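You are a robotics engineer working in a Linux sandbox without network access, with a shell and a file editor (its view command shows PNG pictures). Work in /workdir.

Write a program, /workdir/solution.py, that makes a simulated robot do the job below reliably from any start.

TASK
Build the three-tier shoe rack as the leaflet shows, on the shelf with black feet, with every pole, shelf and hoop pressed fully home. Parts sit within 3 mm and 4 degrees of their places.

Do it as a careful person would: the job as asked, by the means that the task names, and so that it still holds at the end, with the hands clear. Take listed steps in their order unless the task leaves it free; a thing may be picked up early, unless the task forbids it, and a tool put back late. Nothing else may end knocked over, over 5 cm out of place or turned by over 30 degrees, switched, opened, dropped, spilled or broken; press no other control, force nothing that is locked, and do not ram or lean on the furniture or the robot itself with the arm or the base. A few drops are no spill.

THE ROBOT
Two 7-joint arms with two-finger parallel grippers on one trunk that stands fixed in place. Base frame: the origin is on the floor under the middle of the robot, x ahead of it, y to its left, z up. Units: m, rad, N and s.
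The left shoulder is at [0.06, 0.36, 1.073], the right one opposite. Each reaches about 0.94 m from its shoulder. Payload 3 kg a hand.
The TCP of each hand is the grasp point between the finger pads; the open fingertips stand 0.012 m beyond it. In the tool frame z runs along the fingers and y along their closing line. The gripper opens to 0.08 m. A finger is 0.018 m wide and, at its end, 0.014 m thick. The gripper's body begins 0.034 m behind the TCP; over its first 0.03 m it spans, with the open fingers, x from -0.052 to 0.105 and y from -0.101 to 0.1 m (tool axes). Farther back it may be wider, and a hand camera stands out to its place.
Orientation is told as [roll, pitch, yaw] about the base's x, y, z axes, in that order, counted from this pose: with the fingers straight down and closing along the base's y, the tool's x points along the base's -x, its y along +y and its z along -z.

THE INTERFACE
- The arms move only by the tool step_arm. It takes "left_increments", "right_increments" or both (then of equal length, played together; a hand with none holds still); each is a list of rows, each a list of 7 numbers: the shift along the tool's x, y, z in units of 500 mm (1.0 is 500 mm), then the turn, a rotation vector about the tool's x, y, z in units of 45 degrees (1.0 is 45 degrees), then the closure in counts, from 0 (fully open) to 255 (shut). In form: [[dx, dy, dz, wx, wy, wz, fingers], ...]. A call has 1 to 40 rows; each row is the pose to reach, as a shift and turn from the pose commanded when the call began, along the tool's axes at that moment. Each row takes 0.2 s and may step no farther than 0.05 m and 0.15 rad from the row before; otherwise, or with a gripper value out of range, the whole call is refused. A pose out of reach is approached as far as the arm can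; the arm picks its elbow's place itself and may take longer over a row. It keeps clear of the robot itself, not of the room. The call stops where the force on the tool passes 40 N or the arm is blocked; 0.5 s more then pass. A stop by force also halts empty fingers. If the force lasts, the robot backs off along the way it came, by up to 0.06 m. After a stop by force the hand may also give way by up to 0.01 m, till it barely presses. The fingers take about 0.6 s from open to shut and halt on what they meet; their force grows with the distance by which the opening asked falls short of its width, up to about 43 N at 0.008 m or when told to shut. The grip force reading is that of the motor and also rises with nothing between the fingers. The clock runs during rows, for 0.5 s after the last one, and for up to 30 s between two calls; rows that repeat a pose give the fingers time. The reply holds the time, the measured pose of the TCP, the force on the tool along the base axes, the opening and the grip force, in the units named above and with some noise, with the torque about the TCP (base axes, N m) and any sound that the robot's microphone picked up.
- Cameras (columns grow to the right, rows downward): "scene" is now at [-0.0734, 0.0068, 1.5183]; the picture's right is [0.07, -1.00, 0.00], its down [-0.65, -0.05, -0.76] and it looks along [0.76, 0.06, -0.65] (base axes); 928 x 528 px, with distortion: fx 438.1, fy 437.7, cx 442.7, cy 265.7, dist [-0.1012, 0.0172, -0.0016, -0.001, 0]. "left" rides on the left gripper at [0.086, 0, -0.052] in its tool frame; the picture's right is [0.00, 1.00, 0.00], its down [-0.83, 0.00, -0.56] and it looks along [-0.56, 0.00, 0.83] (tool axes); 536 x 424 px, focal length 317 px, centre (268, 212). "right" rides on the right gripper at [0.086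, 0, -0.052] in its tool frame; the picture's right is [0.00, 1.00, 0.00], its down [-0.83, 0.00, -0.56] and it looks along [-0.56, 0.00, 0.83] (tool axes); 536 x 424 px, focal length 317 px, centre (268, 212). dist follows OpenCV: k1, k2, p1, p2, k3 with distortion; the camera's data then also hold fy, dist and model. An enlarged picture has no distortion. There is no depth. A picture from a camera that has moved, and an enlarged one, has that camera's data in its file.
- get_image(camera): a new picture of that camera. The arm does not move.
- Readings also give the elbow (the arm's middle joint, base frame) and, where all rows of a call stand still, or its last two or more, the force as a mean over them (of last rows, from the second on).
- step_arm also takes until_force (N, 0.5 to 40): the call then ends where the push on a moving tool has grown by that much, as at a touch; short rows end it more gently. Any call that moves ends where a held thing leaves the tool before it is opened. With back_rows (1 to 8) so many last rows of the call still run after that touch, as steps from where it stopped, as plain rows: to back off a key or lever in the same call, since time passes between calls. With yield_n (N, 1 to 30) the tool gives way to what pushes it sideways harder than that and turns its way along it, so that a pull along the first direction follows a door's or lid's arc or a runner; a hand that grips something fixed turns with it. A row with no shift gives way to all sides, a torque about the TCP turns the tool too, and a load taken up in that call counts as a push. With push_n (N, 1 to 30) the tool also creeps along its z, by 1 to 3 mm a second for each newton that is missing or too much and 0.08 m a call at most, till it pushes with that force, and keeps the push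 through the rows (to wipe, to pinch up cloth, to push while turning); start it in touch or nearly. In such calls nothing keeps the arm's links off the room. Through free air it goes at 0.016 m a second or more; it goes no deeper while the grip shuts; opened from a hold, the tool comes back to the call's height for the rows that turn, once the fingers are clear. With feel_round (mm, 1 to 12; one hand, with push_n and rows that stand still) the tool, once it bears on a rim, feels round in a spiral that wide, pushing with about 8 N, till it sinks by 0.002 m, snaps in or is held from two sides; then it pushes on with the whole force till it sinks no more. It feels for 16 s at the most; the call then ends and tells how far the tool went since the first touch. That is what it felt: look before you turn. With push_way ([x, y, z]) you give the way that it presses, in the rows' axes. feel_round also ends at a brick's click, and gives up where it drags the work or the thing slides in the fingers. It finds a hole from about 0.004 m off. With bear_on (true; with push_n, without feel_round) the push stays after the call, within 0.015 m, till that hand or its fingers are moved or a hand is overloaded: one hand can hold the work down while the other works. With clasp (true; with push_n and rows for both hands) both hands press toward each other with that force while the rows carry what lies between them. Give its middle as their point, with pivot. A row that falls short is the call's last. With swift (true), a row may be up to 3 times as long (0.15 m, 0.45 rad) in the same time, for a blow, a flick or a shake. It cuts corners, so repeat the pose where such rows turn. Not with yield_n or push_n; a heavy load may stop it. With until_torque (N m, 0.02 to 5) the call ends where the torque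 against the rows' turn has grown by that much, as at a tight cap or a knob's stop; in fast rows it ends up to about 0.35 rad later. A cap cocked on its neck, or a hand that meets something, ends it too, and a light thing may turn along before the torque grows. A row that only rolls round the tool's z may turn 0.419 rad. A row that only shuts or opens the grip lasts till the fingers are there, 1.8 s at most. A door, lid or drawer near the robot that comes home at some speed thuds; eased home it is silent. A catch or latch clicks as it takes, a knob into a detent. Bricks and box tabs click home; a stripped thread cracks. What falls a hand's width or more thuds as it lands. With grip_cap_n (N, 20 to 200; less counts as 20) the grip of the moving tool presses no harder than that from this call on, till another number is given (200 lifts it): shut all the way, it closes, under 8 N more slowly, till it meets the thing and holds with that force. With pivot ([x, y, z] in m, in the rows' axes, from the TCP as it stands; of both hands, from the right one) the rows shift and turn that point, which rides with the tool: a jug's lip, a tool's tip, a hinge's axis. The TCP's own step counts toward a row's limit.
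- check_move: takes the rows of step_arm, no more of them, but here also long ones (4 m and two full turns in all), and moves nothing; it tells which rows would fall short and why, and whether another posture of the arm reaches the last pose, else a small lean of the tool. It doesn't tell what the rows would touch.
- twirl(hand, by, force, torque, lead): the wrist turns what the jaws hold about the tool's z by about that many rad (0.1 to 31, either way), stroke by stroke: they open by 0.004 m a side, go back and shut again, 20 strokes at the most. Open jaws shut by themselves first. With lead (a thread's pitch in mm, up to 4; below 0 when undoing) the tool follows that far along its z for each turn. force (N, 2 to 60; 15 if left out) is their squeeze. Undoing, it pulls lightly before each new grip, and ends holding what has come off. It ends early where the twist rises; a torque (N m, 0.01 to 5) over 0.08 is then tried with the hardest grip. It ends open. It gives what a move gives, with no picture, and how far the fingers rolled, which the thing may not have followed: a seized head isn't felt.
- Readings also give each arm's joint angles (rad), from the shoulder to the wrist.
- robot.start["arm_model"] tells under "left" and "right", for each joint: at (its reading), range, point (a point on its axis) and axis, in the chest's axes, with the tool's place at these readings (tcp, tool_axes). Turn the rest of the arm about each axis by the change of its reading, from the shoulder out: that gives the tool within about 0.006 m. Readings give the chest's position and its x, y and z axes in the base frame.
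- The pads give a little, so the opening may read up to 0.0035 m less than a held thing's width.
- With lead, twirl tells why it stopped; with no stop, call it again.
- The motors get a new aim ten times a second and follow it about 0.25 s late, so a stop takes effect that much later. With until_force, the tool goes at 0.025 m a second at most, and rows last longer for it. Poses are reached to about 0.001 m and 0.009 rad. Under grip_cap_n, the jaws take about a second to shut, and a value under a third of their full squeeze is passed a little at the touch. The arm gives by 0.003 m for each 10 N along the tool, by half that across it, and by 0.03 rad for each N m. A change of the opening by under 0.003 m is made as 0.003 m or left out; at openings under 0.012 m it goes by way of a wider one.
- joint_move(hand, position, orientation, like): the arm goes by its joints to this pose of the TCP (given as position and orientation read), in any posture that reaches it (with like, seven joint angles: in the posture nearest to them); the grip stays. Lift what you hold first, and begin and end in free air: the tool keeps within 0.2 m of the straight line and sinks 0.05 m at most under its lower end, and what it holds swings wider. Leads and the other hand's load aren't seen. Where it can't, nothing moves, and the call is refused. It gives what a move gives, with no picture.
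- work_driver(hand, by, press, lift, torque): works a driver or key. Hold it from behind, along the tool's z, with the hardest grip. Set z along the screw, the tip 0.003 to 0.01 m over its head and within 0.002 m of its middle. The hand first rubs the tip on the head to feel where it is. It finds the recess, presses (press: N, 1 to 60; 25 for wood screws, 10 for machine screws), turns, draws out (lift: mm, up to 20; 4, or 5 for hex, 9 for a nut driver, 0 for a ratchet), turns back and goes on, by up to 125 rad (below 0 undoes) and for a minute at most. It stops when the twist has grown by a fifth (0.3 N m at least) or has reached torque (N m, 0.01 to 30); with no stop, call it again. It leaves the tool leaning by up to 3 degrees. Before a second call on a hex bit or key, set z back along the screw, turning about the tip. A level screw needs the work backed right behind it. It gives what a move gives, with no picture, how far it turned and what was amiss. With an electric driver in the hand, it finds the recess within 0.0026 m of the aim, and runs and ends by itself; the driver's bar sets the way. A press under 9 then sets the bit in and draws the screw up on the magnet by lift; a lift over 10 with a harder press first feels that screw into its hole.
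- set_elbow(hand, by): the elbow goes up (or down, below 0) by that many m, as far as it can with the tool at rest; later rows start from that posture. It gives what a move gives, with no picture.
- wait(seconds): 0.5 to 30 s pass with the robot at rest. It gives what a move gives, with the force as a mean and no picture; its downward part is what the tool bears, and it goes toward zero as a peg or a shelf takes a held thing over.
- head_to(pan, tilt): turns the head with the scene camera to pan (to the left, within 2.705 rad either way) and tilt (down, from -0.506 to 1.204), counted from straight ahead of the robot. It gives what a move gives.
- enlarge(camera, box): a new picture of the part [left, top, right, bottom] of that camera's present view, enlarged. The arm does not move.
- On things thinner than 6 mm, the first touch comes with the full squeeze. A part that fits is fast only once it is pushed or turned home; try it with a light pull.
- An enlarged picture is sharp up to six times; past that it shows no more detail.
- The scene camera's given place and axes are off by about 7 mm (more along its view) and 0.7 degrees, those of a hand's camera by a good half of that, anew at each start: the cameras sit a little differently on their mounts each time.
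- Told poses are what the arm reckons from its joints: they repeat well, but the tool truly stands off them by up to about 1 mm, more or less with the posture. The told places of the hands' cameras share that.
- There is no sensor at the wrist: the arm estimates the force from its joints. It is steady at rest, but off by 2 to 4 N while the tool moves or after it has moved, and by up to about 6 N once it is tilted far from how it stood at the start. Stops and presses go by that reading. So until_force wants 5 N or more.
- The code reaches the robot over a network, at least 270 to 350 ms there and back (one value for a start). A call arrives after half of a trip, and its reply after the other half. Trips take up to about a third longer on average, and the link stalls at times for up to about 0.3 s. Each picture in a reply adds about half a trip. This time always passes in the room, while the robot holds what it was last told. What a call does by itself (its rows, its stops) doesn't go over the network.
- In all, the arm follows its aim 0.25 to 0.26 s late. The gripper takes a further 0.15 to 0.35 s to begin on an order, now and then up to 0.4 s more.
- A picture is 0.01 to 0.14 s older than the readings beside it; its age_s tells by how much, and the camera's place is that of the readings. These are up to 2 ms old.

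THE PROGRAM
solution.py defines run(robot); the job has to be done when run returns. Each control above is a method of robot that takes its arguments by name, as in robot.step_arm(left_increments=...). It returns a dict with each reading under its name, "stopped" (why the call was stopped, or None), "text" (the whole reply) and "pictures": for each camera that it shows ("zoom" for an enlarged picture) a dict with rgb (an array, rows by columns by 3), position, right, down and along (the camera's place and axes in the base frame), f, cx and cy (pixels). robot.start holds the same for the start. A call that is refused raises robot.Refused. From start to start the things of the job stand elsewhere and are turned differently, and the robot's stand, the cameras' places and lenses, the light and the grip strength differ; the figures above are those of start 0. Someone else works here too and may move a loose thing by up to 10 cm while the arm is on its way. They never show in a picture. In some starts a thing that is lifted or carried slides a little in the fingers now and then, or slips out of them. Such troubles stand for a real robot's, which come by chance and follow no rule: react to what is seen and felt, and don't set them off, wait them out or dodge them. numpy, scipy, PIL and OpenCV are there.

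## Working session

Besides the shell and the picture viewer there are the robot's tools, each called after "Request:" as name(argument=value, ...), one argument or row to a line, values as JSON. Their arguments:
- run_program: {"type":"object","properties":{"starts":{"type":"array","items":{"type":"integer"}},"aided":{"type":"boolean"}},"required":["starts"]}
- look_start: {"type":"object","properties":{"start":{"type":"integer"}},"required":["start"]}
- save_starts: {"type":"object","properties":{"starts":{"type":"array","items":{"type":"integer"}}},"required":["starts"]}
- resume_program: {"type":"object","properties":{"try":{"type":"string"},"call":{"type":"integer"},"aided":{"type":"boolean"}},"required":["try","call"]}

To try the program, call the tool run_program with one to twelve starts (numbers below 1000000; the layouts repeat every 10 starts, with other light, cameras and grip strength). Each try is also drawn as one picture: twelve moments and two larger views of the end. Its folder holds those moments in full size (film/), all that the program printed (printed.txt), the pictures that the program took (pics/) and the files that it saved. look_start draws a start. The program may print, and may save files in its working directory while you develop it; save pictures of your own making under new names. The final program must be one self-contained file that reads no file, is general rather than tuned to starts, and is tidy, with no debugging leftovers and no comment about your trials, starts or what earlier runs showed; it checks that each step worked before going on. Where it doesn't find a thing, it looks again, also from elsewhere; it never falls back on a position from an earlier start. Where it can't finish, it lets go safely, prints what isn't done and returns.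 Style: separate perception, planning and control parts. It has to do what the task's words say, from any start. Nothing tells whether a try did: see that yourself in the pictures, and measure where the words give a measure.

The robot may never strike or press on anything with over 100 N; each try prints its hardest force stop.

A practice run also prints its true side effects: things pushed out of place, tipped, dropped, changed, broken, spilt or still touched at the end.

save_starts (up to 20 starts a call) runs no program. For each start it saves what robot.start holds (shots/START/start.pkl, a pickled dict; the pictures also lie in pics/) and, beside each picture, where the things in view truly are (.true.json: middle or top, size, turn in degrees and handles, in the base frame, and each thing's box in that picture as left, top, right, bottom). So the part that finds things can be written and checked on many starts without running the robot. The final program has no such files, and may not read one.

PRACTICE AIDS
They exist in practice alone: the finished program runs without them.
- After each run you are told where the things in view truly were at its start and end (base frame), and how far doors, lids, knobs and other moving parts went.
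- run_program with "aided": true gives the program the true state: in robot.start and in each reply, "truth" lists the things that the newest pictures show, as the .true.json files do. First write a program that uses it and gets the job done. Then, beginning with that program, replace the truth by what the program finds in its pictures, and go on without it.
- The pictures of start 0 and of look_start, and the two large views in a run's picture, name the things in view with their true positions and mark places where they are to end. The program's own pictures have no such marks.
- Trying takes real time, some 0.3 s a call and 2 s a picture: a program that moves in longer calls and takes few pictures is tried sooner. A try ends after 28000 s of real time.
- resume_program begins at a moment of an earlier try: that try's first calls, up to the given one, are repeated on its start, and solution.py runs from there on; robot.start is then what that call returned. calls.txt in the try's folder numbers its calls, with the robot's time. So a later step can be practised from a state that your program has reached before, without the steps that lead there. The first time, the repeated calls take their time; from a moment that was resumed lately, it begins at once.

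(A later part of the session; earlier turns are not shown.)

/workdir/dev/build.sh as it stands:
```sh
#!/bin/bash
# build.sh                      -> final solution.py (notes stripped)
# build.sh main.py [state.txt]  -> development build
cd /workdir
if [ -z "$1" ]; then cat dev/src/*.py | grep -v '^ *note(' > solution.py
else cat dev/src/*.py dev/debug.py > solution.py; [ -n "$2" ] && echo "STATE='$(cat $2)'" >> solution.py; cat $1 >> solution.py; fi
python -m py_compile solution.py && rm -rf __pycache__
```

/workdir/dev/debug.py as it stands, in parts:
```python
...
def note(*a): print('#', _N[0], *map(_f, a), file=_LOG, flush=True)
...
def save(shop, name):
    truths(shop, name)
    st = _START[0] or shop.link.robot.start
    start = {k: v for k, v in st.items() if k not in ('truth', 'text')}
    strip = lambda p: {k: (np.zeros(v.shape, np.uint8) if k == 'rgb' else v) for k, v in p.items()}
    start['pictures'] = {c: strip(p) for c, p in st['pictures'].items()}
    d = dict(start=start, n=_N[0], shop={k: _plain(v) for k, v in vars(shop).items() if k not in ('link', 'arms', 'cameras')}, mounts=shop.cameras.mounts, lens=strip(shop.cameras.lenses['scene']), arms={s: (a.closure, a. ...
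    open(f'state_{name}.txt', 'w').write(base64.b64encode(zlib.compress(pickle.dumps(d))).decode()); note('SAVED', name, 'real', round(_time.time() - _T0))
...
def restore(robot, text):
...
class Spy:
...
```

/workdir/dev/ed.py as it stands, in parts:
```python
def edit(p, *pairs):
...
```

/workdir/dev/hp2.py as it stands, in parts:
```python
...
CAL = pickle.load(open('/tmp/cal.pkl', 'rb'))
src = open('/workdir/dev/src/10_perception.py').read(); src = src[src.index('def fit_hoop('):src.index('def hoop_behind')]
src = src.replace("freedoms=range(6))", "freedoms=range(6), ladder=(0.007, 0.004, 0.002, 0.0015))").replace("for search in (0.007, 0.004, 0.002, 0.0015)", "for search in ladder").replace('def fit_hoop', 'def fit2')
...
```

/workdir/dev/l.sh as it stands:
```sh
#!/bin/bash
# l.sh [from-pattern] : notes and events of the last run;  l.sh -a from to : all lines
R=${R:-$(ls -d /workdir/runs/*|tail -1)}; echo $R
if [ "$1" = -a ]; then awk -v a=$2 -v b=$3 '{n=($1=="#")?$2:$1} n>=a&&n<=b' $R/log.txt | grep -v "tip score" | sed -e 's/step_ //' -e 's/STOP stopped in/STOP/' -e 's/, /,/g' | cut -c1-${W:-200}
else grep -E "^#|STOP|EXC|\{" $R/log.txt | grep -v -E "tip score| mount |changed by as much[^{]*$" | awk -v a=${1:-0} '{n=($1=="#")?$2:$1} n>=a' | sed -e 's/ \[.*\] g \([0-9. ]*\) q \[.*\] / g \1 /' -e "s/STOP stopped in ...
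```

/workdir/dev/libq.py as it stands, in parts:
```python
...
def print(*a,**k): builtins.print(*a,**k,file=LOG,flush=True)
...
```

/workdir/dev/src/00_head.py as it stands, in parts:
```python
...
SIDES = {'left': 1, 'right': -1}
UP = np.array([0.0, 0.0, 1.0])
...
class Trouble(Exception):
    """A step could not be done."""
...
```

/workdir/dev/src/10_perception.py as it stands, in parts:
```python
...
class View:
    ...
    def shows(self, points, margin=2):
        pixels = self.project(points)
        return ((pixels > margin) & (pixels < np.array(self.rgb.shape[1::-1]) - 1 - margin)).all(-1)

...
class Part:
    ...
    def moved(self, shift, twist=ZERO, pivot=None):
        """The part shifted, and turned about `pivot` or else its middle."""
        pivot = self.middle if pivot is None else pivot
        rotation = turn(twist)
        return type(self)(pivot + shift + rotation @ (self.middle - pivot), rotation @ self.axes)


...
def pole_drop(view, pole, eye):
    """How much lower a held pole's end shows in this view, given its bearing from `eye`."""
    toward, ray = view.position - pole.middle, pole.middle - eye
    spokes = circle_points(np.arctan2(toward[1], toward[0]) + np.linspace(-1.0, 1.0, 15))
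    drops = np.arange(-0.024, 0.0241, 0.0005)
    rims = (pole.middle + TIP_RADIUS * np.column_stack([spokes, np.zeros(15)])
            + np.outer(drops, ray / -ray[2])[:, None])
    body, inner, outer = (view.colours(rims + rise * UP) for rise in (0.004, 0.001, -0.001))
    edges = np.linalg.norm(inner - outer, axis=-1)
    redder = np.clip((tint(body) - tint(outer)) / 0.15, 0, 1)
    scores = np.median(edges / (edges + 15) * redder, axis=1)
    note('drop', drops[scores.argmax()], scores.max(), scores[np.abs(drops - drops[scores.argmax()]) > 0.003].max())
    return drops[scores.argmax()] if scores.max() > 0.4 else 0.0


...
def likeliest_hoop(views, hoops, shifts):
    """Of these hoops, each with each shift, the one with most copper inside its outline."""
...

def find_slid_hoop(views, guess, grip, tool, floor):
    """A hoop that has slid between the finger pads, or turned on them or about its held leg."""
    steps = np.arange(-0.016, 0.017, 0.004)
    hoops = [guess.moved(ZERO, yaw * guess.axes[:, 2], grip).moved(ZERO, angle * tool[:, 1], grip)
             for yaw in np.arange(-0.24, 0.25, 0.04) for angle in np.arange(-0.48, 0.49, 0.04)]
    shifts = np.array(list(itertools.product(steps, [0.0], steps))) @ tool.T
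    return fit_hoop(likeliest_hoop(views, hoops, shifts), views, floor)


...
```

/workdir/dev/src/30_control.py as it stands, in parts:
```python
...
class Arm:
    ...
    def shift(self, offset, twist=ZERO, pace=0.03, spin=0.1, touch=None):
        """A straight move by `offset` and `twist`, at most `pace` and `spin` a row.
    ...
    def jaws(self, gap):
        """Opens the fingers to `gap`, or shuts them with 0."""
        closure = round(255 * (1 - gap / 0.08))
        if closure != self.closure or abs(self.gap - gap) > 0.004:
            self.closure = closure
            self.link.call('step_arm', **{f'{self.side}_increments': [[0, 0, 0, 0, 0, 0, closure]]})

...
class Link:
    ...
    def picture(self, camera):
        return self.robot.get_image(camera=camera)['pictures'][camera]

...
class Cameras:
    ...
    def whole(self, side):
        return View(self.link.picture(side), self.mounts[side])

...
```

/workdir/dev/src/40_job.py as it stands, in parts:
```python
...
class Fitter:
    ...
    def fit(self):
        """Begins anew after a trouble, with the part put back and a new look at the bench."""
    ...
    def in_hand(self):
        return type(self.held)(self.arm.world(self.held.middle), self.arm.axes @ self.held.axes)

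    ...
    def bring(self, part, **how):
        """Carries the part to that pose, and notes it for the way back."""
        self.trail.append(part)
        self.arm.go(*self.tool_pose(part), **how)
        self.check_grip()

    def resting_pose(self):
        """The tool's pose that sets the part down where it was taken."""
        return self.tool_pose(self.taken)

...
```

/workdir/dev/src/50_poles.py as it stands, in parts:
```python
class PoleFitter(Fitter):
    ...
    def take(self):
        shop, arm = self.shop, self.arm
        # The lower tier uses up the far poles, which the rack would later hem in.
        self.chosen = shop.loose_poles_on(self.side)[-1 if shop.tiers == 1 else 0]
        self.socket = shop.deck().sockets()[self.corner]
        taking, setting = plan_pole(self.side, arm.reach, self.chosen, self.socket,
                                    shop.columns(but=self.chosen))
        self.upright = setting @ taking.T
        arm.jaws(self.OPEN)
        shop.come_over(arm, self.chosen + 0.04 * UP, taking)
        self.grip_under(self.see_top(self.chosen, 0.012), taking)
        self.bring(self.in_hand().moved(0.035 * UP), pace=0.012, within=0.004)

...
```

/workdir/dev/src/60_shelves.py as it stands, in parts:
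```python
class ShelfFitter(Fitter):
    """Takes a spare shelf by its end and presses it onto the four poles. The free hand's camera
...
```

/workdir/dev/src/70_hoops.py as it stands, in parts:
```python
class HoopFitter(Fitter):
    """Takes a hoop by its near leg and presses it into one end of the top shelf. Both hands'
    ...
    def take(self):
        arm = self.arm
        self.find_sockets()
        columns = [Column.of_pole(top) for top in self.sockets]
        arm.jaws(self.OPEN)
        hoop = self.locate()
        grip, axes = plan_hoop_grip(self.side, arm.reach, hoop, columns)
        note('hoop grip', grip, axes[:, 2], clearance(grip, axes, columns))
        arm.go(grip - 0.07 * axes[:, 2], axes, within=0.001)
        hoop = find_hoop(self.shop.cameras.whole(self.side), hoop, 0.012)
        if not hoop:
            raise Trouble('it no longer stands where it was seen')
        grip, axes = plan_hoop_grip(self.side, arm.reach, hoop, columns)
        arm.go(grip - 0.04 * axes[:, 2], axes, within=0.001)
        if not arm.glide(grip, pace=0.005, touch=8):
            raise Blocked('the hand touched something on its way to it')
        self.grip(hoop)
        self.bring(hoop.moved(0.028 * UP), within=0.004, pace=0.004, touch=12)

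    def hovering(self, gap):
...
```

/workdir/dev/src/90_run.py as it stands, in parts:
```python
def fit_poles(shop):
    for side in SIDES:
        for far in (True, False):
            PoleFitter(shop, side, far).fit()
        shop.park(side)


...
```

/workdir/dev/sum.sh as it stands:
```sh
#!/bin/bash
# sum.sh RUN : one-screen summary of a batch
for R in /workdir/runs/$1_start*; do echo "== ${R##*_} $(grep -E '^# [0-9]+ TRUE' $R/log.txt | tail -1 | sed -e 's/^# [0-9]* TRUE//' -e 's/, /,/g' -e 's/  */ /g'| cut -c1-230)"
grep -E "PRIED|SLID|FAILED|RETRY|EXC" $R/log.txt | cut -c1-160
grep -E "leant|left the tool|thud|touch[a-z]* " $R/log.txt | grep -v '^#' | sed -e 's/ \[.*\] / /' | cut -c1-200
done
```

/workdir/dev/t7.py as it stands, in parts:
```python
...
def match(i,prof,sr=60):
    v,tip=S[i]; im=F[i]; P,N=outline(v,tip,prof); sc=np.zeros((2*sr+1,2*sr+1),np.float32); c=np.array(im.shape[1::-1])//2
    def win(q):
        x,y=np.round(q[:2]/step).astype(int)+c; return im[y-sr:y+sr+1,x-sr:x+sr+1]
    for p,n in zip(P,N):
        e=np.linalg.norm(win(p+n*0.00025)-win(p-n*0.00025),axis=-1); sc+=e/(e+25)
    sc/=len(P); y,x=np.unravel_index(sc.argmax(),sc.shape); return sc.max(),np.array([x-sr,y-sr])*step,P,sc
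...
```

```bash
cd /workdir; cat > /tmp/gaps.py <<'E'
import re,glob,sys
import numpy as np
rows=[]
for f in sorted(glob.glob('runs/0[45]*/log.txt')):
    L=[l for l in open(f) if re.match(r'\d+ (step_|joint)',l)]
    prev={'l':None,'r':None}
    for i,l in enumerate(L):
        m=re.search(r' g ([\d.]+) ([\d.]+)',l)
        if not m: continue
        h=l.split()[2]; g,F=float(m[1]),float(m[2])
        if prev[h] and prev[h][1]<5 and F>15 and g>0.012 and prev[h][0]<0.04:
            seq=[]
            for l2 in L[i+1:i+5]:
                m2=re.search(r' g ([\d.]+) ([\d.]+)',l2)
                if m2 and l2.split()[2]==h and float(m2[2])>15: seq.append(float(m2[1])-g)
            if seq: rows.append((f.split('/')[1],l.split()[0],g,seq))
        prev[h]=(g,F)
for kind,sel in (('pole',lambda g:g>0.0195),('hoop',lambda g:g<=0.0195)):
    R=[r for r in rows if sel(r[2])]
    d=np.array([r[3][0] for r in R]); print(kind,len(R),'gap',np.percentile([r[2] for r in R],[0,5,50,95,100]),'d1',np.percentile(d,[0,1,5,50,95,99,100]).round(4))
    for r in R:
        if max(map(abs,r[3]))>0.00045: print('  ',r[0],r[1],r[2],np.round(r[3],4))
E
python /tmp/gaps.py; grep -h "SLID" runs/0[45]*/log.txt | head -30
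```

```text
pole 361 gap [0.0214 0.0214 0.0224 0.0227 0.0227] d1 [-0.0224 -0.0002  0.      0.      0.      0.      0.    ]
   045_start18 67 0.0224 [-0.0224]
   050_start103 312 0.0226 [-0.0015 -0.0015 -0.0015 -0.0015]
   050_start110 63 0.0226 [-0.001 -0.001 -0.001 -0.001]
hoop 83 gap [0.0148 0.0149 0.0155 0.016  0.0161] d1 [-0.0004 -0.0003  0.      0.      0.      0.      0.    ]
# 45 SLID pole [ 0.1234 -0.0119  0.9923]
# 167 SLID pole [-0.1928 -0.0085  0.9812]
# 44 SLID pole [ 0.1378 -0.004   0.9904]
# 49 SLID down -0.0093
# 185 SLID pole [-0.1974 -0.0107  0.9803]
# 468 SLID pole [ 0.058  -0.004   0.9983]
# 473 SLID down -0.0011
# 467 SLID pole [ 0.0875 -0.009   0.9961]
# 529 SLID hoop 0.6098 0.5976
# 534 SLID hoop 0.6402 0.7500
# 611 SLID hoop 0.6098 0.6098
# 571 SLID hoop 0.5366 0.6768
# 576 SLID hoop 0.6341 0.6646
# 666 SLID hoop 0.6220 0.6159
# 671 SLID hoop 0.6037 0.5976
# 679 SLID hoop 0.5976 0.5854
# 687 SLID hoop 0.6037 0.5549
# 318 SLID down -0.0205
# 632 SLID hoop 0.6280 0.8110
# 68 SLID pole 0.0240 [ 0.0166 -0.0053  0.9998]
# 71 SLID pole -0.0045 [-0.0302  0.0072  0.9995]
```

```bash
cd /workdir; cp -r dev/src dev/src_050; cat > /tmp/e.py <<'E'
from ed import edit
edit('10_perception.py',
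 ("drops = np.arange(-0.024, 0.0241, 0.0005)", "drops = np.arange(-0.024, 0.0361, 0.0005)"),
 ('''def find_slid_hoop(''', '''def hoop_drop(view, hoop):
    """How much lower than thought a held hoop shows."""
    shifts = np.outer(np.arange(0.004, -0.04, -0.002), UP)
    return hoop.middle[2] - likeliest_hoop([view], [hoop], shifts).middle[2]


def find_slid_hoop('''))
edit('40_job.py',
 ('''    def resting_pose(self):
        """The tool's pose that sets''', '''    def lift(self, height, **how):
        """Draws the part out of its block. If it slides in the fingers, their opening changes."""
        gap = self.arm.gap
        self.bring(self.in_hand().moved(height * UP), within=0.004, **how)
        if abs(self.arm.gap - gap) > 0.0007:
            raise Trouble('it slid in the fingers')

    def resting_pose(self):
        """The tool's pose that sets'''))
edit('50_poles.py',
 ("self.bring(self.in_hand().moved(0.035 * UP), pace=0.012, within=0.004)", "self.lift(0.035, pace=0.012)"))
edit('70_hoops.py',
 ('''        self.bring(hoop.moved(0.028 * UP), within=0.004, pace=0.004, touch=12)
''', '''        self.lift(0.028, pace=0.004, touch=12)
        drop = hoop_drop(self.shop.cameras.whole(self.side), self.in_hand())
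        note('hoop drop', drop)
        if drop > 0.009:
            raise Trouble('it slid in the fingers')
'''))
E
cd dev; cat ed.py; PYTHONPATH=. python /tmp/e.py; cd ..; grep -h -A1 "anchor" runs/050*/log.txt | grep "look" | awk '{print $4,$5,$6,$7,$8,$9,$10}' | awk '{z=$4+0} z>55' | head -30; grep -h SAVED runs/050_start10[03]/log.txt; sed -n '1,3p;284,290p' runs/050_start103/calls.txt | cut -c1-150
```

```text
def edit(p, *pairs):
    p='/workdir/dev/src/'+p; s=open(p).read()
    for a,b in pairs:
        if isinstance(a,tuple):
            i=s.index(a[0]); j=s.index(a[1],i) if a[1] else len(s); s=s[:i]+b+s[j:]
        else:
            assert s.count(a)==1,(p,a,s.count(a)); s=s.replace(a,b)
    open(p,'w').write(s)
0.8537 ((-1.2000 3.9000 72.0000) (-1.3000 2.4000 74.9000))
0.8415 ((0.0000 -3.5000 69.3000) (0.0000 -3.9000 71.3000))
0.8171 ((1.3000 -2.2000 72.2000) (1.2000 -0.4000 73.9000))
0.8659 ((-4.7000 -7.8000 69.7000) (-4.8000 -3.2000 69.8000))
0.8415 ((0.0000 -2.6000 72.5000) (0.0000 -2.4000 73.3000))
0.8902 ((-5.7000 -4.2000 69.8000) (-5.7000 -1.2000 70.5000))
0.8780 ((-0.7000 0.6000 71.9000) (-0.7000 -0.3000 74.0000))
0.8633 ((1.2000 1.4000 69.2000) (1.2000 0.8000 71.1000))
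0.8720 ((-4.5000 2.2000 70.6000) (-4.5000 -0.8000 71.3000))
0.8841 ((1.6000 3.7000 69.5000) (1.6000 0.9000 70.3000))
0.8476 ((-0.7000 0.4000 71.5000) (-0.8000 -0.8000 73.3000))
0.8519 ((-2.5000 1.5000 68.9000) (-2.5000 0.3000 71.5000))
0.8476 ((2.7000 -0.1000 71.2000) (2.7000 0.3000 74.3000))
0.8841 ((1.5000 -2.0000 69.3000) (1.5000 -2.3000 70.9000))
0.8780 ((1.2000 1.3000 71.5000) (1.2000 0.0000 73.5000))
0.8659 ((0.1000 -1.5000 70.4000) (0.1000 -0.8000 73.2000))
0.8841 ((-2.0000 2.5000 71.6000) (-2.0000 0.5000 72.6000))
0.9024 ((0.5000 -1.5000 71.0000) (0.4000 -5.7000 72.4000))
0.8902 ((-4.0000 4.2000 70.4000) (-4.1000 3.4000 70.7000))
0.8598 ((-2.0000 0.1000 71.8000) (-2.3000 -2.9000 66.5000))
0.8659 ((-0.1000 2.8000 71.8000) (-0.1000 2.7000 73.4000))
0.8659 ((-5.0000 -3.5000 70.3000) (-5.0000 -2.3000 71.5000))
# 31 SAVED ready real 54
# 136 SAVED poles1 real 220
# 267 SAVED shelf1 real 461
# 377 SAVED poles2 real 698
# 505 SAVED shelf2 real 967
# 594 SAVED hoopleft real 1206
# 681 SAVED hoopright real 1482
# 29 SAVED ready real 51
# 149 SAVED poles1 real 239
# 277 SAVED shelf1 real 458
1 1.7 s joint_move
2 4.5 s joint_move
3 5.9 s head_to
284 437.1 s step_arm
285 438.5 s step_arm
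286 440.9 s step_arm
287 443.6 s step_arm
288 443.9 s enlarge
289 444.4 s enlarge
290 446.6 s step_arm
```

```bash
cd /workdir; sed -n '275,279p' runs/050_start103/calls.txt; grep -E "^27[4-9] " runs/050_start103/log.txt | cut -c1-60
cat > dev/m6.py <<'E'
def run(robot):
    shop = restore(Spy(robot), STATE)
    try:
        if shop.loose_poles: fit_poles(shop); save(shop, 'poles2')
        if shop.tiers == 2: ShelfFitter(shop, 'wood-topped').fit(); save(shop, 'shelf2')
        for side in SIDES:
            if side not in shop.hoops: HoopFitter(shop, side).fit(); save(shop, 'hoop' + side)
    except Exception as e:
        note('FAILED', traceback.format_exc()[-600:]); print('FAILED', _N[0], repr(e))
        for c in ('scene', 'left', 'right'): shop.link.picture(c)
E
dev/build.sh dev/m6.py runs/050_start103/state_shelf1.txt
```

```text
275 419.1 s step_arm
276 423.7 s joint_move
277 424.1 s get_image
278 425.9 s step_arm
279 430.3 s joint_move
274 step_ r 418.1 [0.6751, -0.2497, 1.0027] [0.0, 0.0, -3.06
275 step_ r 419.1 [0.6752, -0.2502, 1.0307] [0.002, 0.0, -3.
276 joint r 423.7 [0.3793, -0.47, 1.2497] [-0.002, -0.262, 0
278 step_ l 425.9 [0.3803, 0.4697, 1.2499] [0.0, -0.264, 0.0
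279 joint l 430.3 [0.6022, 0.2645, 1.0312] [0.0, 0.435, 3.14
```

Request:
resume_program(
  try="050_start103",
  call=277,
)

```text
start 103: the program ran to its end; ended at 1122 s after 452 calls; force stops 1, the hardest at 40 N; side effects: none; picture: runs/051_start103/film.png
truly, at the start (base frame, m): footed shelf middle [0.761, -0.034, 0.76], turned -92.0 degrees; grid shelf middle [0.82, 0.416, 0.787], turned 4.0 degrees; wood-topped shelf middle [0.84, -0.494, 0.788], turned 1.0 degrees; copper pole middle [0.605, 0.265, 0.834], turned -90.0 degrees; copper pole middle [0.66, 0.264, 0.834], turned -90.0 degrees; copper pole middle [0.715, 0.264, 0.834], turned -90.0 degrees; copper pole middle [0.77, 0.264, 0.834], turned -90.0 degrees; copper pole middle [0.628, -0.329, 0.834], turned -90.0 degrees; copper pole middle [0.683, -0.329, 0.834], turned -90.0 degrees; copper pole middle [0.738, -0.329, 0.834], turned -90.0 degrees; copper pole middle [0.793, -0.329, 0.834], turned -90.0 degrees; copper hoop middle [0.93, 0.263, 0.802], turned -90.0 degrees; copper hoop middle [0.953, -0.33, 0.802], turned -90.0 degrees
truly, at the end (base frame, m): footed shelf middle [0.762, -0.034, 0.759], turned -92.0 degrees; grid shelf middle [0.762, -0.034, 0.952], turned -92.0 degrees; wood-topped shelf middle [0.762, -0.034, 1.145], turned 88.0 degrees; copper pole middle [0.859, 0.203, 1.048], turned -96.0 degrees; copper pole middle [0.683, 0.21, 1.048], turned -17.0 degrees; copper pole middle [0.683, 0.21, 0.857], turned -97.0 degrees; copper pole middle [0.859, 0.203, 0.857], turned -6.0 degrees; copper pole middle [0.841, -0.278, 1.048], turned -87.0 degrees; copper pole middle [0.665, -0.271, 1.048], turned -176.0 degrees; copper pole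 middle [0.665, -0.271, 0.857], turned -86.0 degrees; copper pole middle [0.841, -0.278, 0.857], turned -63.0 degrees; copper hoop middle [0.771, 0.206, 1.196], turned -92.0 degrees; copper hoop middle [0.753, -0.275, 1.196], turned -92.0 degrees
Trouble with the near left pole: it slid in the fingers.
```

```bash
cd /workdir; dev/sum.sh 051; grep -E "hoop drop|look_again" runs/051_start103/log.txt | cut -c1-200; W=170 dev/l.sh -a 311 330; grep -E "STOP" runs/051_start103/log.txt | grep -v "changed by" | cut -c1-330
```

```text
== start103 
# 313 RETRY near left pole it slid in the fingers
# 334 look_again [ 0.7611 -0.0332  0.7793] 1.5358 ((0.6569 0.2634 0.9288) (0.6288 -0.3284 0.9288) (0.6838 -0.3285 0.9288))
# 562 hoop drop 0.0040
# 653 hoop drop 0.0020
/workdir/runs/051_start103
311 l 479.1 [0.6585,0.264,0.91] [0.002,-0.345,-1.312] F [-3.0,0.8,1.6] M [0.08,-0.17,0.2] g 0.0356 0.1 q [-0.23,0.37,0.35,2.09,0.35,0.61,-1.5]  
312 l 480.4 [0.6585,0.264,0.9102] [0.002,-0.345,-1.312] F [-2.6,0.7,1.5] M [0.11,-0.16,0.2] g 0.0226 37.5 q [-0.23,0.37,0.35,2.09,0.35,0.61,-1.5]  
313 l 481.8 [0.6589,0.264,0.9449] [0.002,-0.344,-1.313] F [-1.3,1.1,1.3] M [0.03,-0.06,0.25] g 0.0212 38.1 q [-0.24,0.3,0.36,2.08,0.35,0.68,-1.48]  
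# 313 RETRY near left pole it slid in the fingers
314 l 482.8 [0.659,0.264,0.9449] [0.002,-0.345,-1.313] F [-1.6,1.8,2.3] M [-0.02,-0.07,0.25] g 0.0212 37.9 q [-0.24,0.3,0.36,2.08,0.35,0.68,-1.48]  
315 l 483.8 [0.6577,0.2639,0.9459] [0.002,-0.345,-1.313] F [-2.3,0.1,2.1] M [0.18,-0.33,0.27] g 0.0212 38.0 q [-0.24,0.3,0.36,2.08,0.35,0.68,-1.48]  
316 l 485.1 [0.6588,0.2639,0.9396] [0.0,-0.345,-1.313] F [-2.1,1.3,1.4] M [0.17,-0.16,0.23] g 0.0212 38.1 q [-0.24,0.31,0.36,2.08,0.35,0.67,-1.48]  
317 l 486.9 [0.6591,0.2642,0.9357] [0.002,-0.345,-1.313] F [-2.1,-0.8,1.6] M [0.37,-0.2,0.22] g 0.0211 37.8 q [-0.24,0.32,0.35,2.08,0.35,0.66,-1.48] STOP row 5 (left hand
318 l 488.4 [0.6592,0.2644,0.9357] [0.0,-0.345,-1.313] F [-2.2,0.5,2.0] M [0.19,-0.29,0.29] g 0.0211 37.9 q [-0.24,0.32,0.35,2.08,0.35,0.67,-1.48] STOP row 3 (left hand):
319 l 489.8 [0.6582,0.2631,0.9357] [0.0,-0.345,-1.313] F [-1.2,-0.1,1.7] M [0.19,-0.1,0.27] g 0.0361 0.1 q [-0.24,0.32,0.36,2.09,0.35,0.66,-1.48]  
320 l 491.8 [0.6522,0.2851,0.9966] [0.0,-0.345,-1.313] F [-1.8,1.7,1.8] M [0.02,-0.18,0.22] g 0.0361 0.1 q [-0.28,0.2,0.35,2.07,0.36,0.81,-1.49]  
321 l 494.0 [0.6531,0.2858,1.2035] [0.0,-0.344,-1.313] F [-2.1,0.7,1.7] M [0.22,-0.21,0.18] g 0.0361 0.1 q [-0.29,0.04,0.32,1.73,0.33,1.29,-1.36]  
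322 joint l 496.6 [0.3794,0.4703,1.2502] [-0.002,-0.262,0.003] F [-2.2,-1.1,1.4] M [0.21,-0.33,0.1] g 0.0361 0.0 q [-0.21,-0.85,-0.11,2.41,-0.01,1.33,-0.29]  
```

View /workdir/runs/051_start103/film.png

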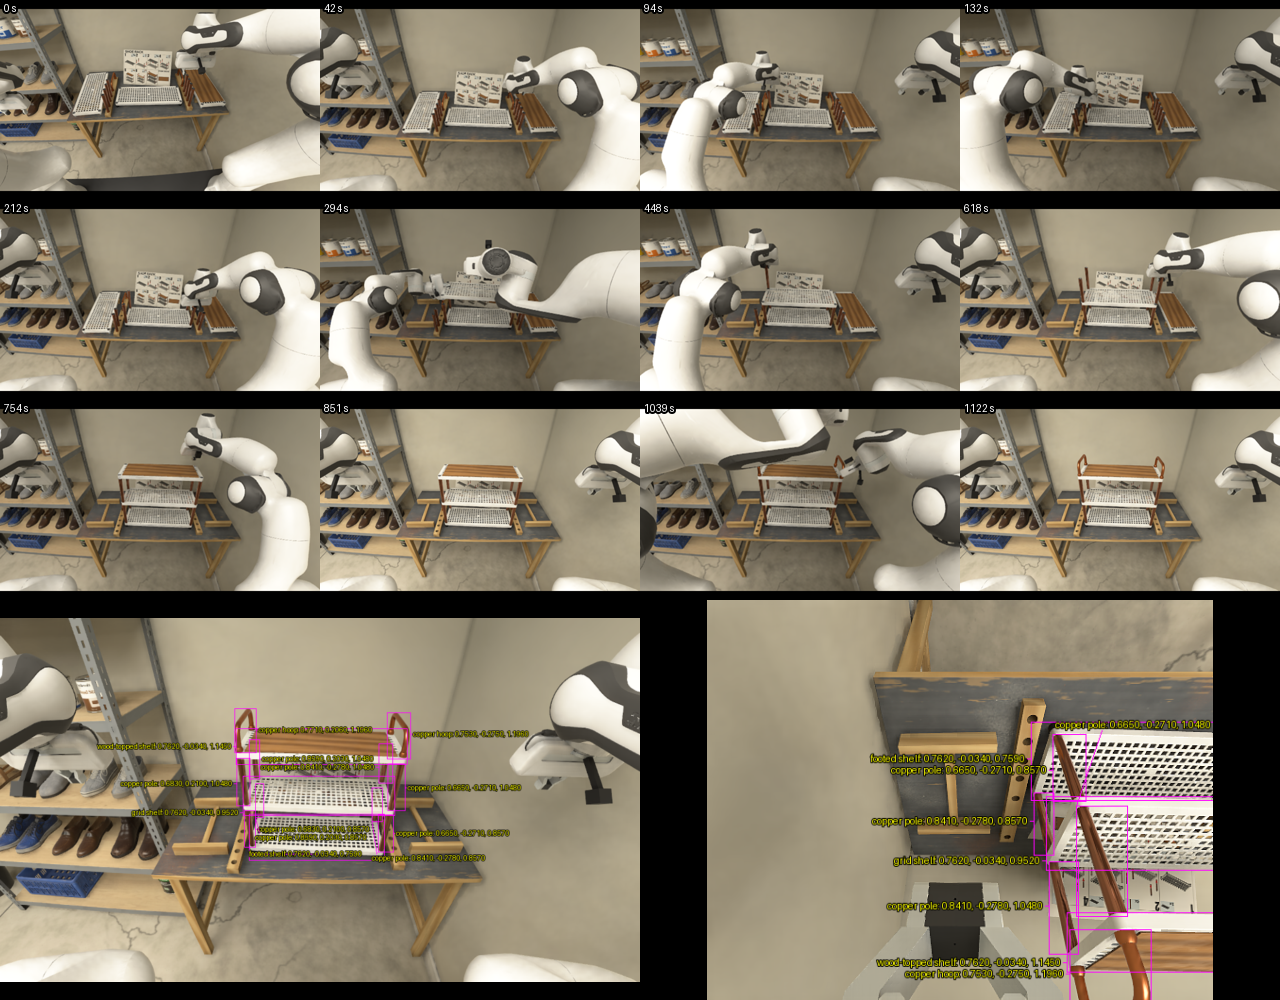

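```bash
cd /workdir; for r in 103 107; do grep -n -E "STOP" runs/050_start$r/log.txt | grep -v -E "changed by" | cut -c1-330; done; grep -l "40" runs/050_start10[37]/printed.txt; R=runs/050_start103 W=190 dev/l.sh -a 170 185; ls runs/051_start103/pics | tail -40 | grep png | tr '\n' ' '
```

```text
157:158 step_ l 234.0 [0.7588, 0.4126, 0.8185] [0.0, -0.351, 0.002] F [-1.3, 0.8, 0.7] M [0.11, -0.17, 0.19] g 0.0476 0.0 q [-0.12, 0.71, 0.04, 1.86, 0.01, 0.23, -0.1] STOP stopped in row 9 (left hand): the force on the tool passed its limit at 40 N (the readings are from after the  
55:65 step_ l 104.3 [0.7409, 0.2697, 0.911] [0.0, 0.005, -0.007] F [-0.7, -0.3, 1.7] M [-0.01, -0.18, 0.05] g 0.0227 44.9 q [0.13, 0.6, 0.01, 1.63, -0.0, 0.92, 0.13] STOP stopped in row 1 (left hand): the force on the tool passed its limit at 40 N (the readings are from after the  
runs/050_start103
170 joint l 254.6 [0.5176,0.4228,0.8795] [-1.569,-0.002,1.63] F [-2.9,-1.5,-0.5] M [0.52,-0.13,0.62] g 0.0476 0.0 q [-0.92,0.38,0.6,2.83,2.86,1.51,-1.77]  
171 l 256.0 [0.5191,0.4227,0.7997] [-1.574,-0.003,1.639] F [-3.7,-4.6,-0.9] M [0.56,-0.18,0.91] g 0.0476 0.1 q [-0.85,0.73,0.43,2.69,2.71,1.66,-1.92]  
# 173 unmoved (0.0001 0.0001 0.0002)
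174 l 260.9 [0.584,0.4271,0.7991] [-1.571,-0.002,1.639] F [-4.9,-1.9,-0.6] M [0.39,-0.18,0.74] g 0.0476 0.0 q [-0.8,0.76,0.47,2.52,2.79,1.53,-1.9]  
175 l 262.5 [0.5844,0.4271,0.8011] [-1.592,0.002,1.639] F [-2.7,-3.2,0.8] M [0.42,-0.76,0.79] g 0.0075 37.8 q [-0.8,0.76,0.47,2.52,2.77,1.55,-1.9]  
# 175 shelf gap 0.0075 [0.0263 0.0013 0.2181]
176 l 263.9 [0.5843,0.4266,0.8115] [-1.587,0.002,1.639] F [-2.7,-2.1,0.0] M [0.44,-0.61,0.69] g 0.007 38.0 q [-0.81,0.72,0.48,2.54,2.79,1.53,-1.88]  
177 l 266.5 [0.5848,0.4269,0.8604] [-1.691,0.002,1.639] F [-3.7,-3.6,-3.4] M [0.47,0.23,0.94] g 0.0055 38.4 q [-0.83,0.62,0.53,2.6,2.8,1.61,-1.86]  
178 l 268.4 [0.5693,0.4663,0.911] [-1.803,0.004,1.496] F [-3.4,-4.2,-0.7] M [0.43,0.67,1.17] g 0.0055 37.6 q [-0.93,0.48,0.46,2.63,2.52,1.63,-1.7]  
179 l 270.2 [0.5544,0.4676,0.98] [-1.984,0.003,1.487] F [-4.0,-3.2,-2.0] M [0.49,0.46,1.02] g 0.0055 37.8 q [-0.97,0.35,0.49,2.72,2.52,1.8,-1.64]  
180 l 271.6 [0.5542,0.4673,1.0376] [-1.988,0.002,1.498] F [-4.4,-2.3,-5.0] M [0.48,0.37,0.8] g 0.0054 37.6 q [-0.98,0.1,0.56,2.78,2.67,1.72,-1.48]  
181 l 273.0 [0.5548,0.4682,1.0957] [-1.99,0.002,1.498] F [-2.5,-2.3,-2.4] M [0.48,0.31,0.79] g 0.0054 38.1 q [-0.94,-0.14,0.58,2.8,2.78,1.59,-1.31]  
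# 183 tops [0.0019 0.0006 0.0011] ([0.5 0.1] [-0.7 -0.3] [ 0.9 -0.1] [-0.7  0.1]) (0.9000 0.8583 0.9417 0.9917)
184 l 276.5 [0.5701,0.3989,1.0954] [-1.982,0.004,1.244] F [-3.2,-2.7,-1.3] M [0.55,0.55,0.85] g 0.0054 37.6 q [-0.89,-0.1,0.6,2.76,2.62,1.62,-1.26]  
185 l 278.8 [0.5842,0.336,1.095] [-1.99,0.01,0.982] F [-4.4,-1.5,-0.4] M [0.66,0.54,0.73] g 0.0054 37.7 q [-0.85,-0.01,0.62,2.67,2.42,1.65,-1.22]  
625_left.png 626_zoom.png 628_left.png 629_zoom.png 632_left.png 634_zoom.png 695_scene.png 697_zoom.png 701_right.png 703_right.png 708_right.png 712_right.png 713_zoom.png 715_right.png 716_zoom.png 718_right.png 719_zoom.png 722_right.png 723_zoom.png 786_scene.png 
```

```bash
cd /workdir; grep SAVED runs/051_start103/log.txt; sed -n '535,545p' runs/051_start103/calls.txt; grep -E "^53[5-9] |^54[0-5] " runs/051_start103/log.txt | cut -c1-40
cat > dev/m7.py <<'E'
# the hoop is let go and gripped higher up, unknown to the program: a stand-in for a slide
def higher(f, by):
    orig, done = f.grip, []
    def g(part):
        orig(part)
        if not done:
            done.append(1); f.arm.jaws(0.03); f.arm.shift(by * UP, pace=0.005); f.arm.jaws(0)
            lift = f.lift
            def l(height, **how):
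                f.lift = lift; lift(height - by, **how)
            f.lift = l
    f.grip = g; return f
def run(robot):
    shop = restore(Spy(robot), STATE)
    try:
        for side, by in (('left', 0.02), ('right', 0.012)):
            higher(HoopFitter(shop, side), by).fit(); save(shop, 'hoop' + side)
    except Exception as e:
        note('FAILED', traceback.format_exc()[-600:]); print('FAILED', _N[0], repr(e))
        for c in ('scene', 'left', 'right'): shop.link.picture(c)
E
dev/build.sh dev/m7.py runs/051_start103/state_shelf2.txt
```

```text
# 418 SAVED poles2 real 596
# 549 SAVED shelf2 real 842
# 640 SAVED hoopleft real 1045
# 729 SAVED hoopright real 1294
535 827.6 s step_arm
536 831.6 s step_arm
537 833.0 s step_arm
538 834.5 s step_arm
539 835.9 s step_arm
540 837.3 s step_arm
541 838.5 s step_arm
542 839.5 s step_arm
543 840.6 s step_arm
544 841.6 s step_arm
545 843.6 s step_arm
535 step_ l 827.6 [0.8499, 0.1805, 1.202
536 step_ l 831.6 [0.8493, 0.1808, 1.179
537 step_ l 833.0 [0.849, 0.1809, 1.1792
538 step_ l 834.5 [0.8494, 0.1808, 1.179
539 step_ l 835.9 [0.849, 0.1807, 1.1791
540 step_ l 837.3 [0.8485, 0.1807, 1.179
541 step_ l 838.5 [0.8488, 0.1807, 1.179
542 step_ l 839.5 [0.849, 0.1806, 1.1792
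543 step_ l 840.6 [0.849, 0.1805, 1.1792
544 step_ l 841.6 [0.8492, 0.1807, 1.179
545 step_ l 843.6 [0.8497, 0.1804, 1.179
```

Request:
resume_program(
  try="051_start103",
  call=549,
)

```text
start 103: the program ran to its end; ended at 924 s after 55 calls; force stops 0; side effects: none; picture: runs/052_start103/film.png
truly, at the start (base frame, m): footed shelf middle [0.761, -0.034, 0.76], turned -92.0 degrees; grid shelf middle [0.82, 0.416, 0.787], turned 4.0 degrees; wood-topped shelf middle [0.84, -0.494, 0.788], turned 1.0 degrees; copper pole middle [0.605, 0.265, 0.834], turned -90.0 degrees; copper pole middle [0.66, 0.264, 0.834], turned -90.0 degrees; copper pole middle [0.715, 0.264, 0.834], turned -90.0 degrees; copper pole middle [0.77, 0.264, 0.834], turned -90.0 degrees; copper pole middle [0.628, -0.329, 0.834], turned -90.0 degrees; copper pole middle [0.683, -0.329, 0.834], turned -90.0 degrees; copper pole middle [0.738, -0.329, 0.834], turned -90.0 degrees; copper pole middle [0.793, -0.329, 0.834], turned -90.0 degrees; copper hoop middle [0.93, 0.263, 0.802], turned -90.0 degrees; copper hoop middle [0.953, -0.33, 0.802], turned -90.0 degrees
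truly, at the end (base frame, m): footed shelf middle [0.762, -0.034, 0.759], turned -92.0 degrees; grid shelf middle [0.762, -0.034, 0.952], turned -92.0 degrees; wood-topped shelf middle [0.763, -0.029, 1.154], turned 88.0 degrees; copper pole middle [0.858, 0.206, 1.048], turned -96.0 degrees; copper pole middle [0.682, 0.212, 1.048], turned -21.0 degrees; copper pole middle [0.683, 0.21, 0.857], turned -97.0 degrees; copper pole middle [0.859, 0.203, 0.857], turned -6.0 degrees; copper pole middle [0.842, -0.277, 1.048], turned -87.0 degrees; copper pole middle [0.658, -0.272, 1.054], turned -176.0 degrees; copper pole middle [0.666, -0.271, 0.857], turned -86.0 degrees; copper pole middle [0.842, -0.278, 0.857], turned -63.0 degrees; copper hoop middle [0.934, 0.268, 0.802], turned -92.0 degrees; copper hoop middle [0.953, -0.33, 0.802], turned -90.0 degrees
Trouble with the left hoop: it slid in the fingers.
FAILED 601 Trouble('the rack was not found again')
```

```bash
cd /workdir; W=175 dev/l.sh -a 549 620; diff <(head -549 runs/051_start103/calls.txt) <(head -549 runs/052_start103/calls.txt) | head -12; ls runs/052_start103/film
```

```text
/workdir/runs/052_start103
550 joint r 850.4 [0.532,0.0021,1.4534] [0.004,1.115,-3.14] F [3.2,-1.5,-1.3] M [0.2,-0.09,-0.22] g 0.0 27.7 q [-0.18,-0.35,0.78,1.75,-0.56,0.78,-2.22]  
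# 551 sockets [[0.0008 0.005  0.    ]
552 l 852.5 [0.38,0.4699,1.25] [0.003,-0.265,0.0] F [-2.2,-0.1,2.4] M [0.22,-0.21,0.11] g 0.036 0.0 q [-0.21,-0.85,-0.11,2.41,-0.01,1.32,-0.29]  
553 joint l 855.1 [0.6948,0.3743,1.052] [-0.003,-0.611,-0.905] F [-4.4,-0.2,1.1] M [0.24,-0.4,0.37] g 0.036 0.1 q [-0.65,0.18,0.56,2.03,0.65,0.72,-1.47]  
554 l 857.1 [0.7879,0.3481,0.924] [-0.004,-0.611,-0.908] F [-3.7,-0.2,2.9] M [0.42,-0.25,0.5] g 0.036 0.0 q [-0.46,0.65,0.48,1.74,0.47,0.52,-1.39]  
# 555 find_hoop [0.9286 0.2622 0.7516] [1.     0.0036 0.    ] 0.9196
# 555 hoop grip [0.8394 0.2635 0.8046] [ 0.4597 -0.5839 -0.6691] 0.0357
556 l 859.7 [0.8079,0.305,0.8509] [0.012,-0.838,-0.911] F [-3.6,0.8,1.5] M [0.24,-0.16,0.44] g 0.036 0.1 q [-0.57,0.94,0.72,1.68,0.63,0.29,-1.7]  
557 l 860.7 [0.807,0.3041,0.8512] [-0.009,-0.84,-0.896] F [-3.8,-0.3,0.8] M [0.4,-0.04,0.58] g 0.036 0.0 q [-0.57,0.94,0.72,1.68,0.64,0.3,-1.69]  
# 558 find_hoop [0.9268 0.2636 0.7516] [ 1.     -0.0057  0.    ] 0.9732
559 l 862.3 [0.8198,0.2903,0.8317] [0.004,-0.834,-0.918] F [-4.3,-0.3,1.4] M [0.28,-0.21,0.46] g 0.036 0.0 q [-0.51,1.0,0.69,1.6,0.61,0.3,-1.68]  
560 l 863.3 [0.8192,0.2888,0.832] [0.007,-0.836,-0.92] F [-4.2,-1.3,0.3] M [0.32,-0.28,0.54] g 0.036 0.1 q [-0.51,1.0,0.69,1.6,0.61,0.29,-1.68]  
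561 l 865.9 [0.8372,0.2658,0.8035] [0.005,-0.836,-0.92] F [-2.9,0.3,2.2] M [0.36,-0.16,0.33] g 0.036 0.1 q [-0.42,1.1,0.66,1.48,0.58,0.29,-1.66]  
562 l 867.5 [0.8372,0.2659,0.8038] [0.004,-0.836,-0.918] F [-2.8,0.0,2.2] M [0.35,-0.12,0.3] g 0.015 38.3 q [-0.42,1.1,0.66,1.48,0.58,0.29,-1.66]  
563 l 868.9 [0.8372,0.2659,0.8038] [0.004,-0.836,-0.918] F [-2.9,0.2,2.2] M [0.37,-0.17,0.3] g 0.03 0.1 q [-0.42,1.1,0.66,1.48,0.58,0.29,-1.66]  
564 l 870.6 [0.8374,0.2654,0.8238] [0.004,-0.836,-0.918] F [-3.4,0.1,0.9] M [0.31,-0.07,0.54] g 0.03 0.0 q [-0.43,1.05,0.66,1.5,0.58,0.3,-1.63]  
565 l 872.0 [0.8372,0.2652,0.8236] [-0.002,-0.836,-0.915] F [-4.8,-0.6,0.9] M [0.21,-0.13,0.57] g 0.016 37.9 q [-0.43,1.05,0.66,1.5,0.58,0.3,-1.63]  
566 l 873.4 [0.8374,0.2652,0.8319] [0.004,-0.834,-0.918] F [-3.0,-0.3,0.3] M [0.3,-0.13,0.42] g 0.016 37.9 q [-0.43,1.03,0.66,1.51,0.58,0.31,-1.62]  
# 567 hoop drop 0.0200
# 567 RETRY left hoop it slid in the fingers
568 l 874.9 [0.8373,0.2652,0.8314] [-0.007,-0.841,-0.91] F [-5.1,0.1,-0.3] M [0.23,-0.43,0.47] g 0.016 37.9 q [-0.43,1.04,0.66,1.51,0.58,0.31,-1.62]  
569 l 876.3 [0.8375,0.2664,0.839] [0.002,-0.834,-0.916] F [-3.3,-0.2,2.2] M [0.47,-0.09,0.48] g 0.016 37.7 q [-0.43,1.02,0.65,1.52,0.58,0.32,-1.61]  
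570 l 877.6 [0.8371,0.2657,0.8339] [0.007,-0.838,-0.92] F [-3.8,1.5,1.2] M [0.29,-0.44,0.28] g 0.016 38.1 q [-0.43,1.03,0.66,1.52,0.58,0.3,-1.62]  
571 l 879.8 [0.8365,0.2659,0.8243] [0.009,-0.839,-0.922] F [-4.1,-0.8,1.2] M [0.29,-0.22,0.43] g 0.016 38.0 q [-0.44,1.05,0.67,1.51,0.58,0.3,-1.64] STOP row 7 (left hand): the
572 l 881.3 [0.8363,0.2661,0.8242] [0.009,-0.839,-0.922] F [-4.1,-0.3,1.2] M [0.37,-0.16,0.5] g 0.016 37.9 q [-0.44,1.06,0.67,1.51,0.57,0.29,-1.63] STOP row 3 (left hand): the
573 l 882.7 [0.8363,0.2661,0.8242] [0.009,-0.839,-0.922] F [-3.9,-0.6,1.0] M [0.34,-0.2,0.45] g 0.036 0.0 q [-0.44,1.06,0.67,1.51,0.57,0.29,-1.63]  
574 l 884.8 [0.8071,0.3033,0.867] [0.002,-0.834,-0.915] F [-3.2,-0.4,1.1] M [0.23,-0.17,0.54] g 0.036 0.0 q [-0.58,0.9,0.73,1.69,0.61,0.32,-1.66]  
575 l 888.0 [0.8062,0.3037,1.2238] [0.0,-0.832,-0.913] F [-4.0,-2.2,0.8] M [0.42,-0.29,0.61] g 0.036 0.1 q [-0.59,0.41,0.7,1.46,0.5,0.87,-1.16]  
576 joint l 891.0 [0.3799,0.4699,1.2505] [-0.004,-0.265,0.004] F [-2.0,-0.3,3.4] M [0.25,0.04,0.26] g 0.036 0.1 q [-0.21,-0.85,-0.11,2.41,-0.0,1.32,-0.29]  
577 joint r 894.6 [0.3796,-0.4696,1.2504] [-0.002,-0.263,-0.002] F [3.3,-2.5,0.9] M [0.31,0.13,0.04] g 0.0 28.0 q [-0.21,-0.85,-0.11,2.41,-0.01,1.33,-0.29]  
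# 589 find_deck 6 0.0081 1.6152 (0.7770553158522626-0.03022503461695521j)
590 joint l 905.6 [0.5298,-0.0184,1.4832] [-0.007,1.114,3.137] F [-3.9,-2.6,1.9] M [0.61,-0.26,0.68] g 0.036 0.0 q [0.02,-0.22,0.7,1.59,-0.7,0.92,-2.18]  
595 joint l 911.0 [0.3794,0.4699,1.2502] [-0.002,-0.262,0.0] F [-2.4,0.4,2.2] M [0.2,-0.31,0.29] g 0.036 0.1 q [-0.21,-0.85,-0.11,2.41,-0.01,1.33,-0.3]  
# 595 find_deck 5 0.0035 1.5023 (0.7488257660881521-0.0312409167114795j)
596 joint r 915.7 [0.5302,-0.0476,1.4835] [0.0,1.116,3.138] F [3.0,-3.1,-1.4] M [0.21,-0.19,0.08] g 0.0 27.8 q [-0.14,-0.42,0.64,1.78,-0.42,0.76,-2.38]  
601 joint r 921.5 [0.3796,-0.47,1.2501] [0.002,-0.266,-0.002] F [2.4,-1.6,-0.8] M [0.29,-0.05,-0.04] g 0.0 27.7 q [-0.21,-0.85,-0.11,2.41,-0.01,1.32,-0.29]  
# 601 find_deck 5 0.0048 1.5585 (0.7669562873324169-0.030395735057885138j)
# 601 FAILED Traceback (most recent call last):
317,549c317,549
< 317 486.9 s step_arm
< 318 488.4 s step_arm
< 319 489.8 s step_arm
< 320 491.8 s step_arm
< 321 494.0 s step_arm
< 322 496.6 s joint_move
< 323 496.9 s enlarge
< 324 497.4 s enlarge
< 325 497.9 s enlarge
< 326 498.4 s enlarge
< 327 498.8 s enlarge
00_424s.png
01_471s.png
02_498s.png
03_554s.png
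04_584s.png
05_649s.png
06_684s.png
07_759s.png
08_801s.png
09_847s.png
10_895s.png
11_924s.png
```

View /workdir/runs/052_start103/film.png

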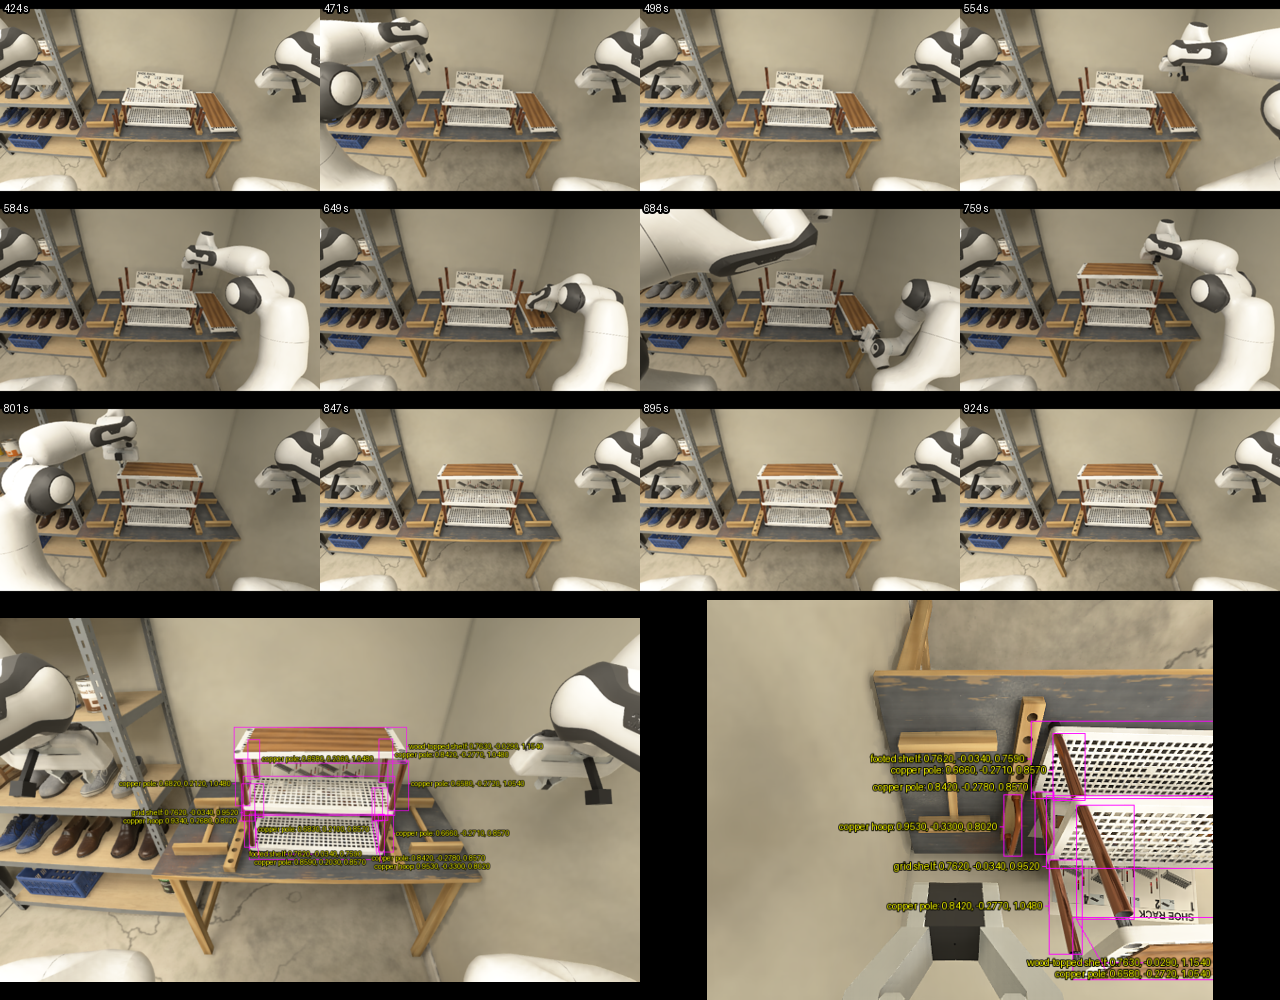

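```bash
cd /workdir; dev/build.sh dev/m7.py runs/050_start100/state_shelf2.txt; sed -n '504,506p' runs/050_start100/calls.txt
```

```text
504 844.8 s joint_move
505 845.1 s get_image
506 849.0 s joint_move
```

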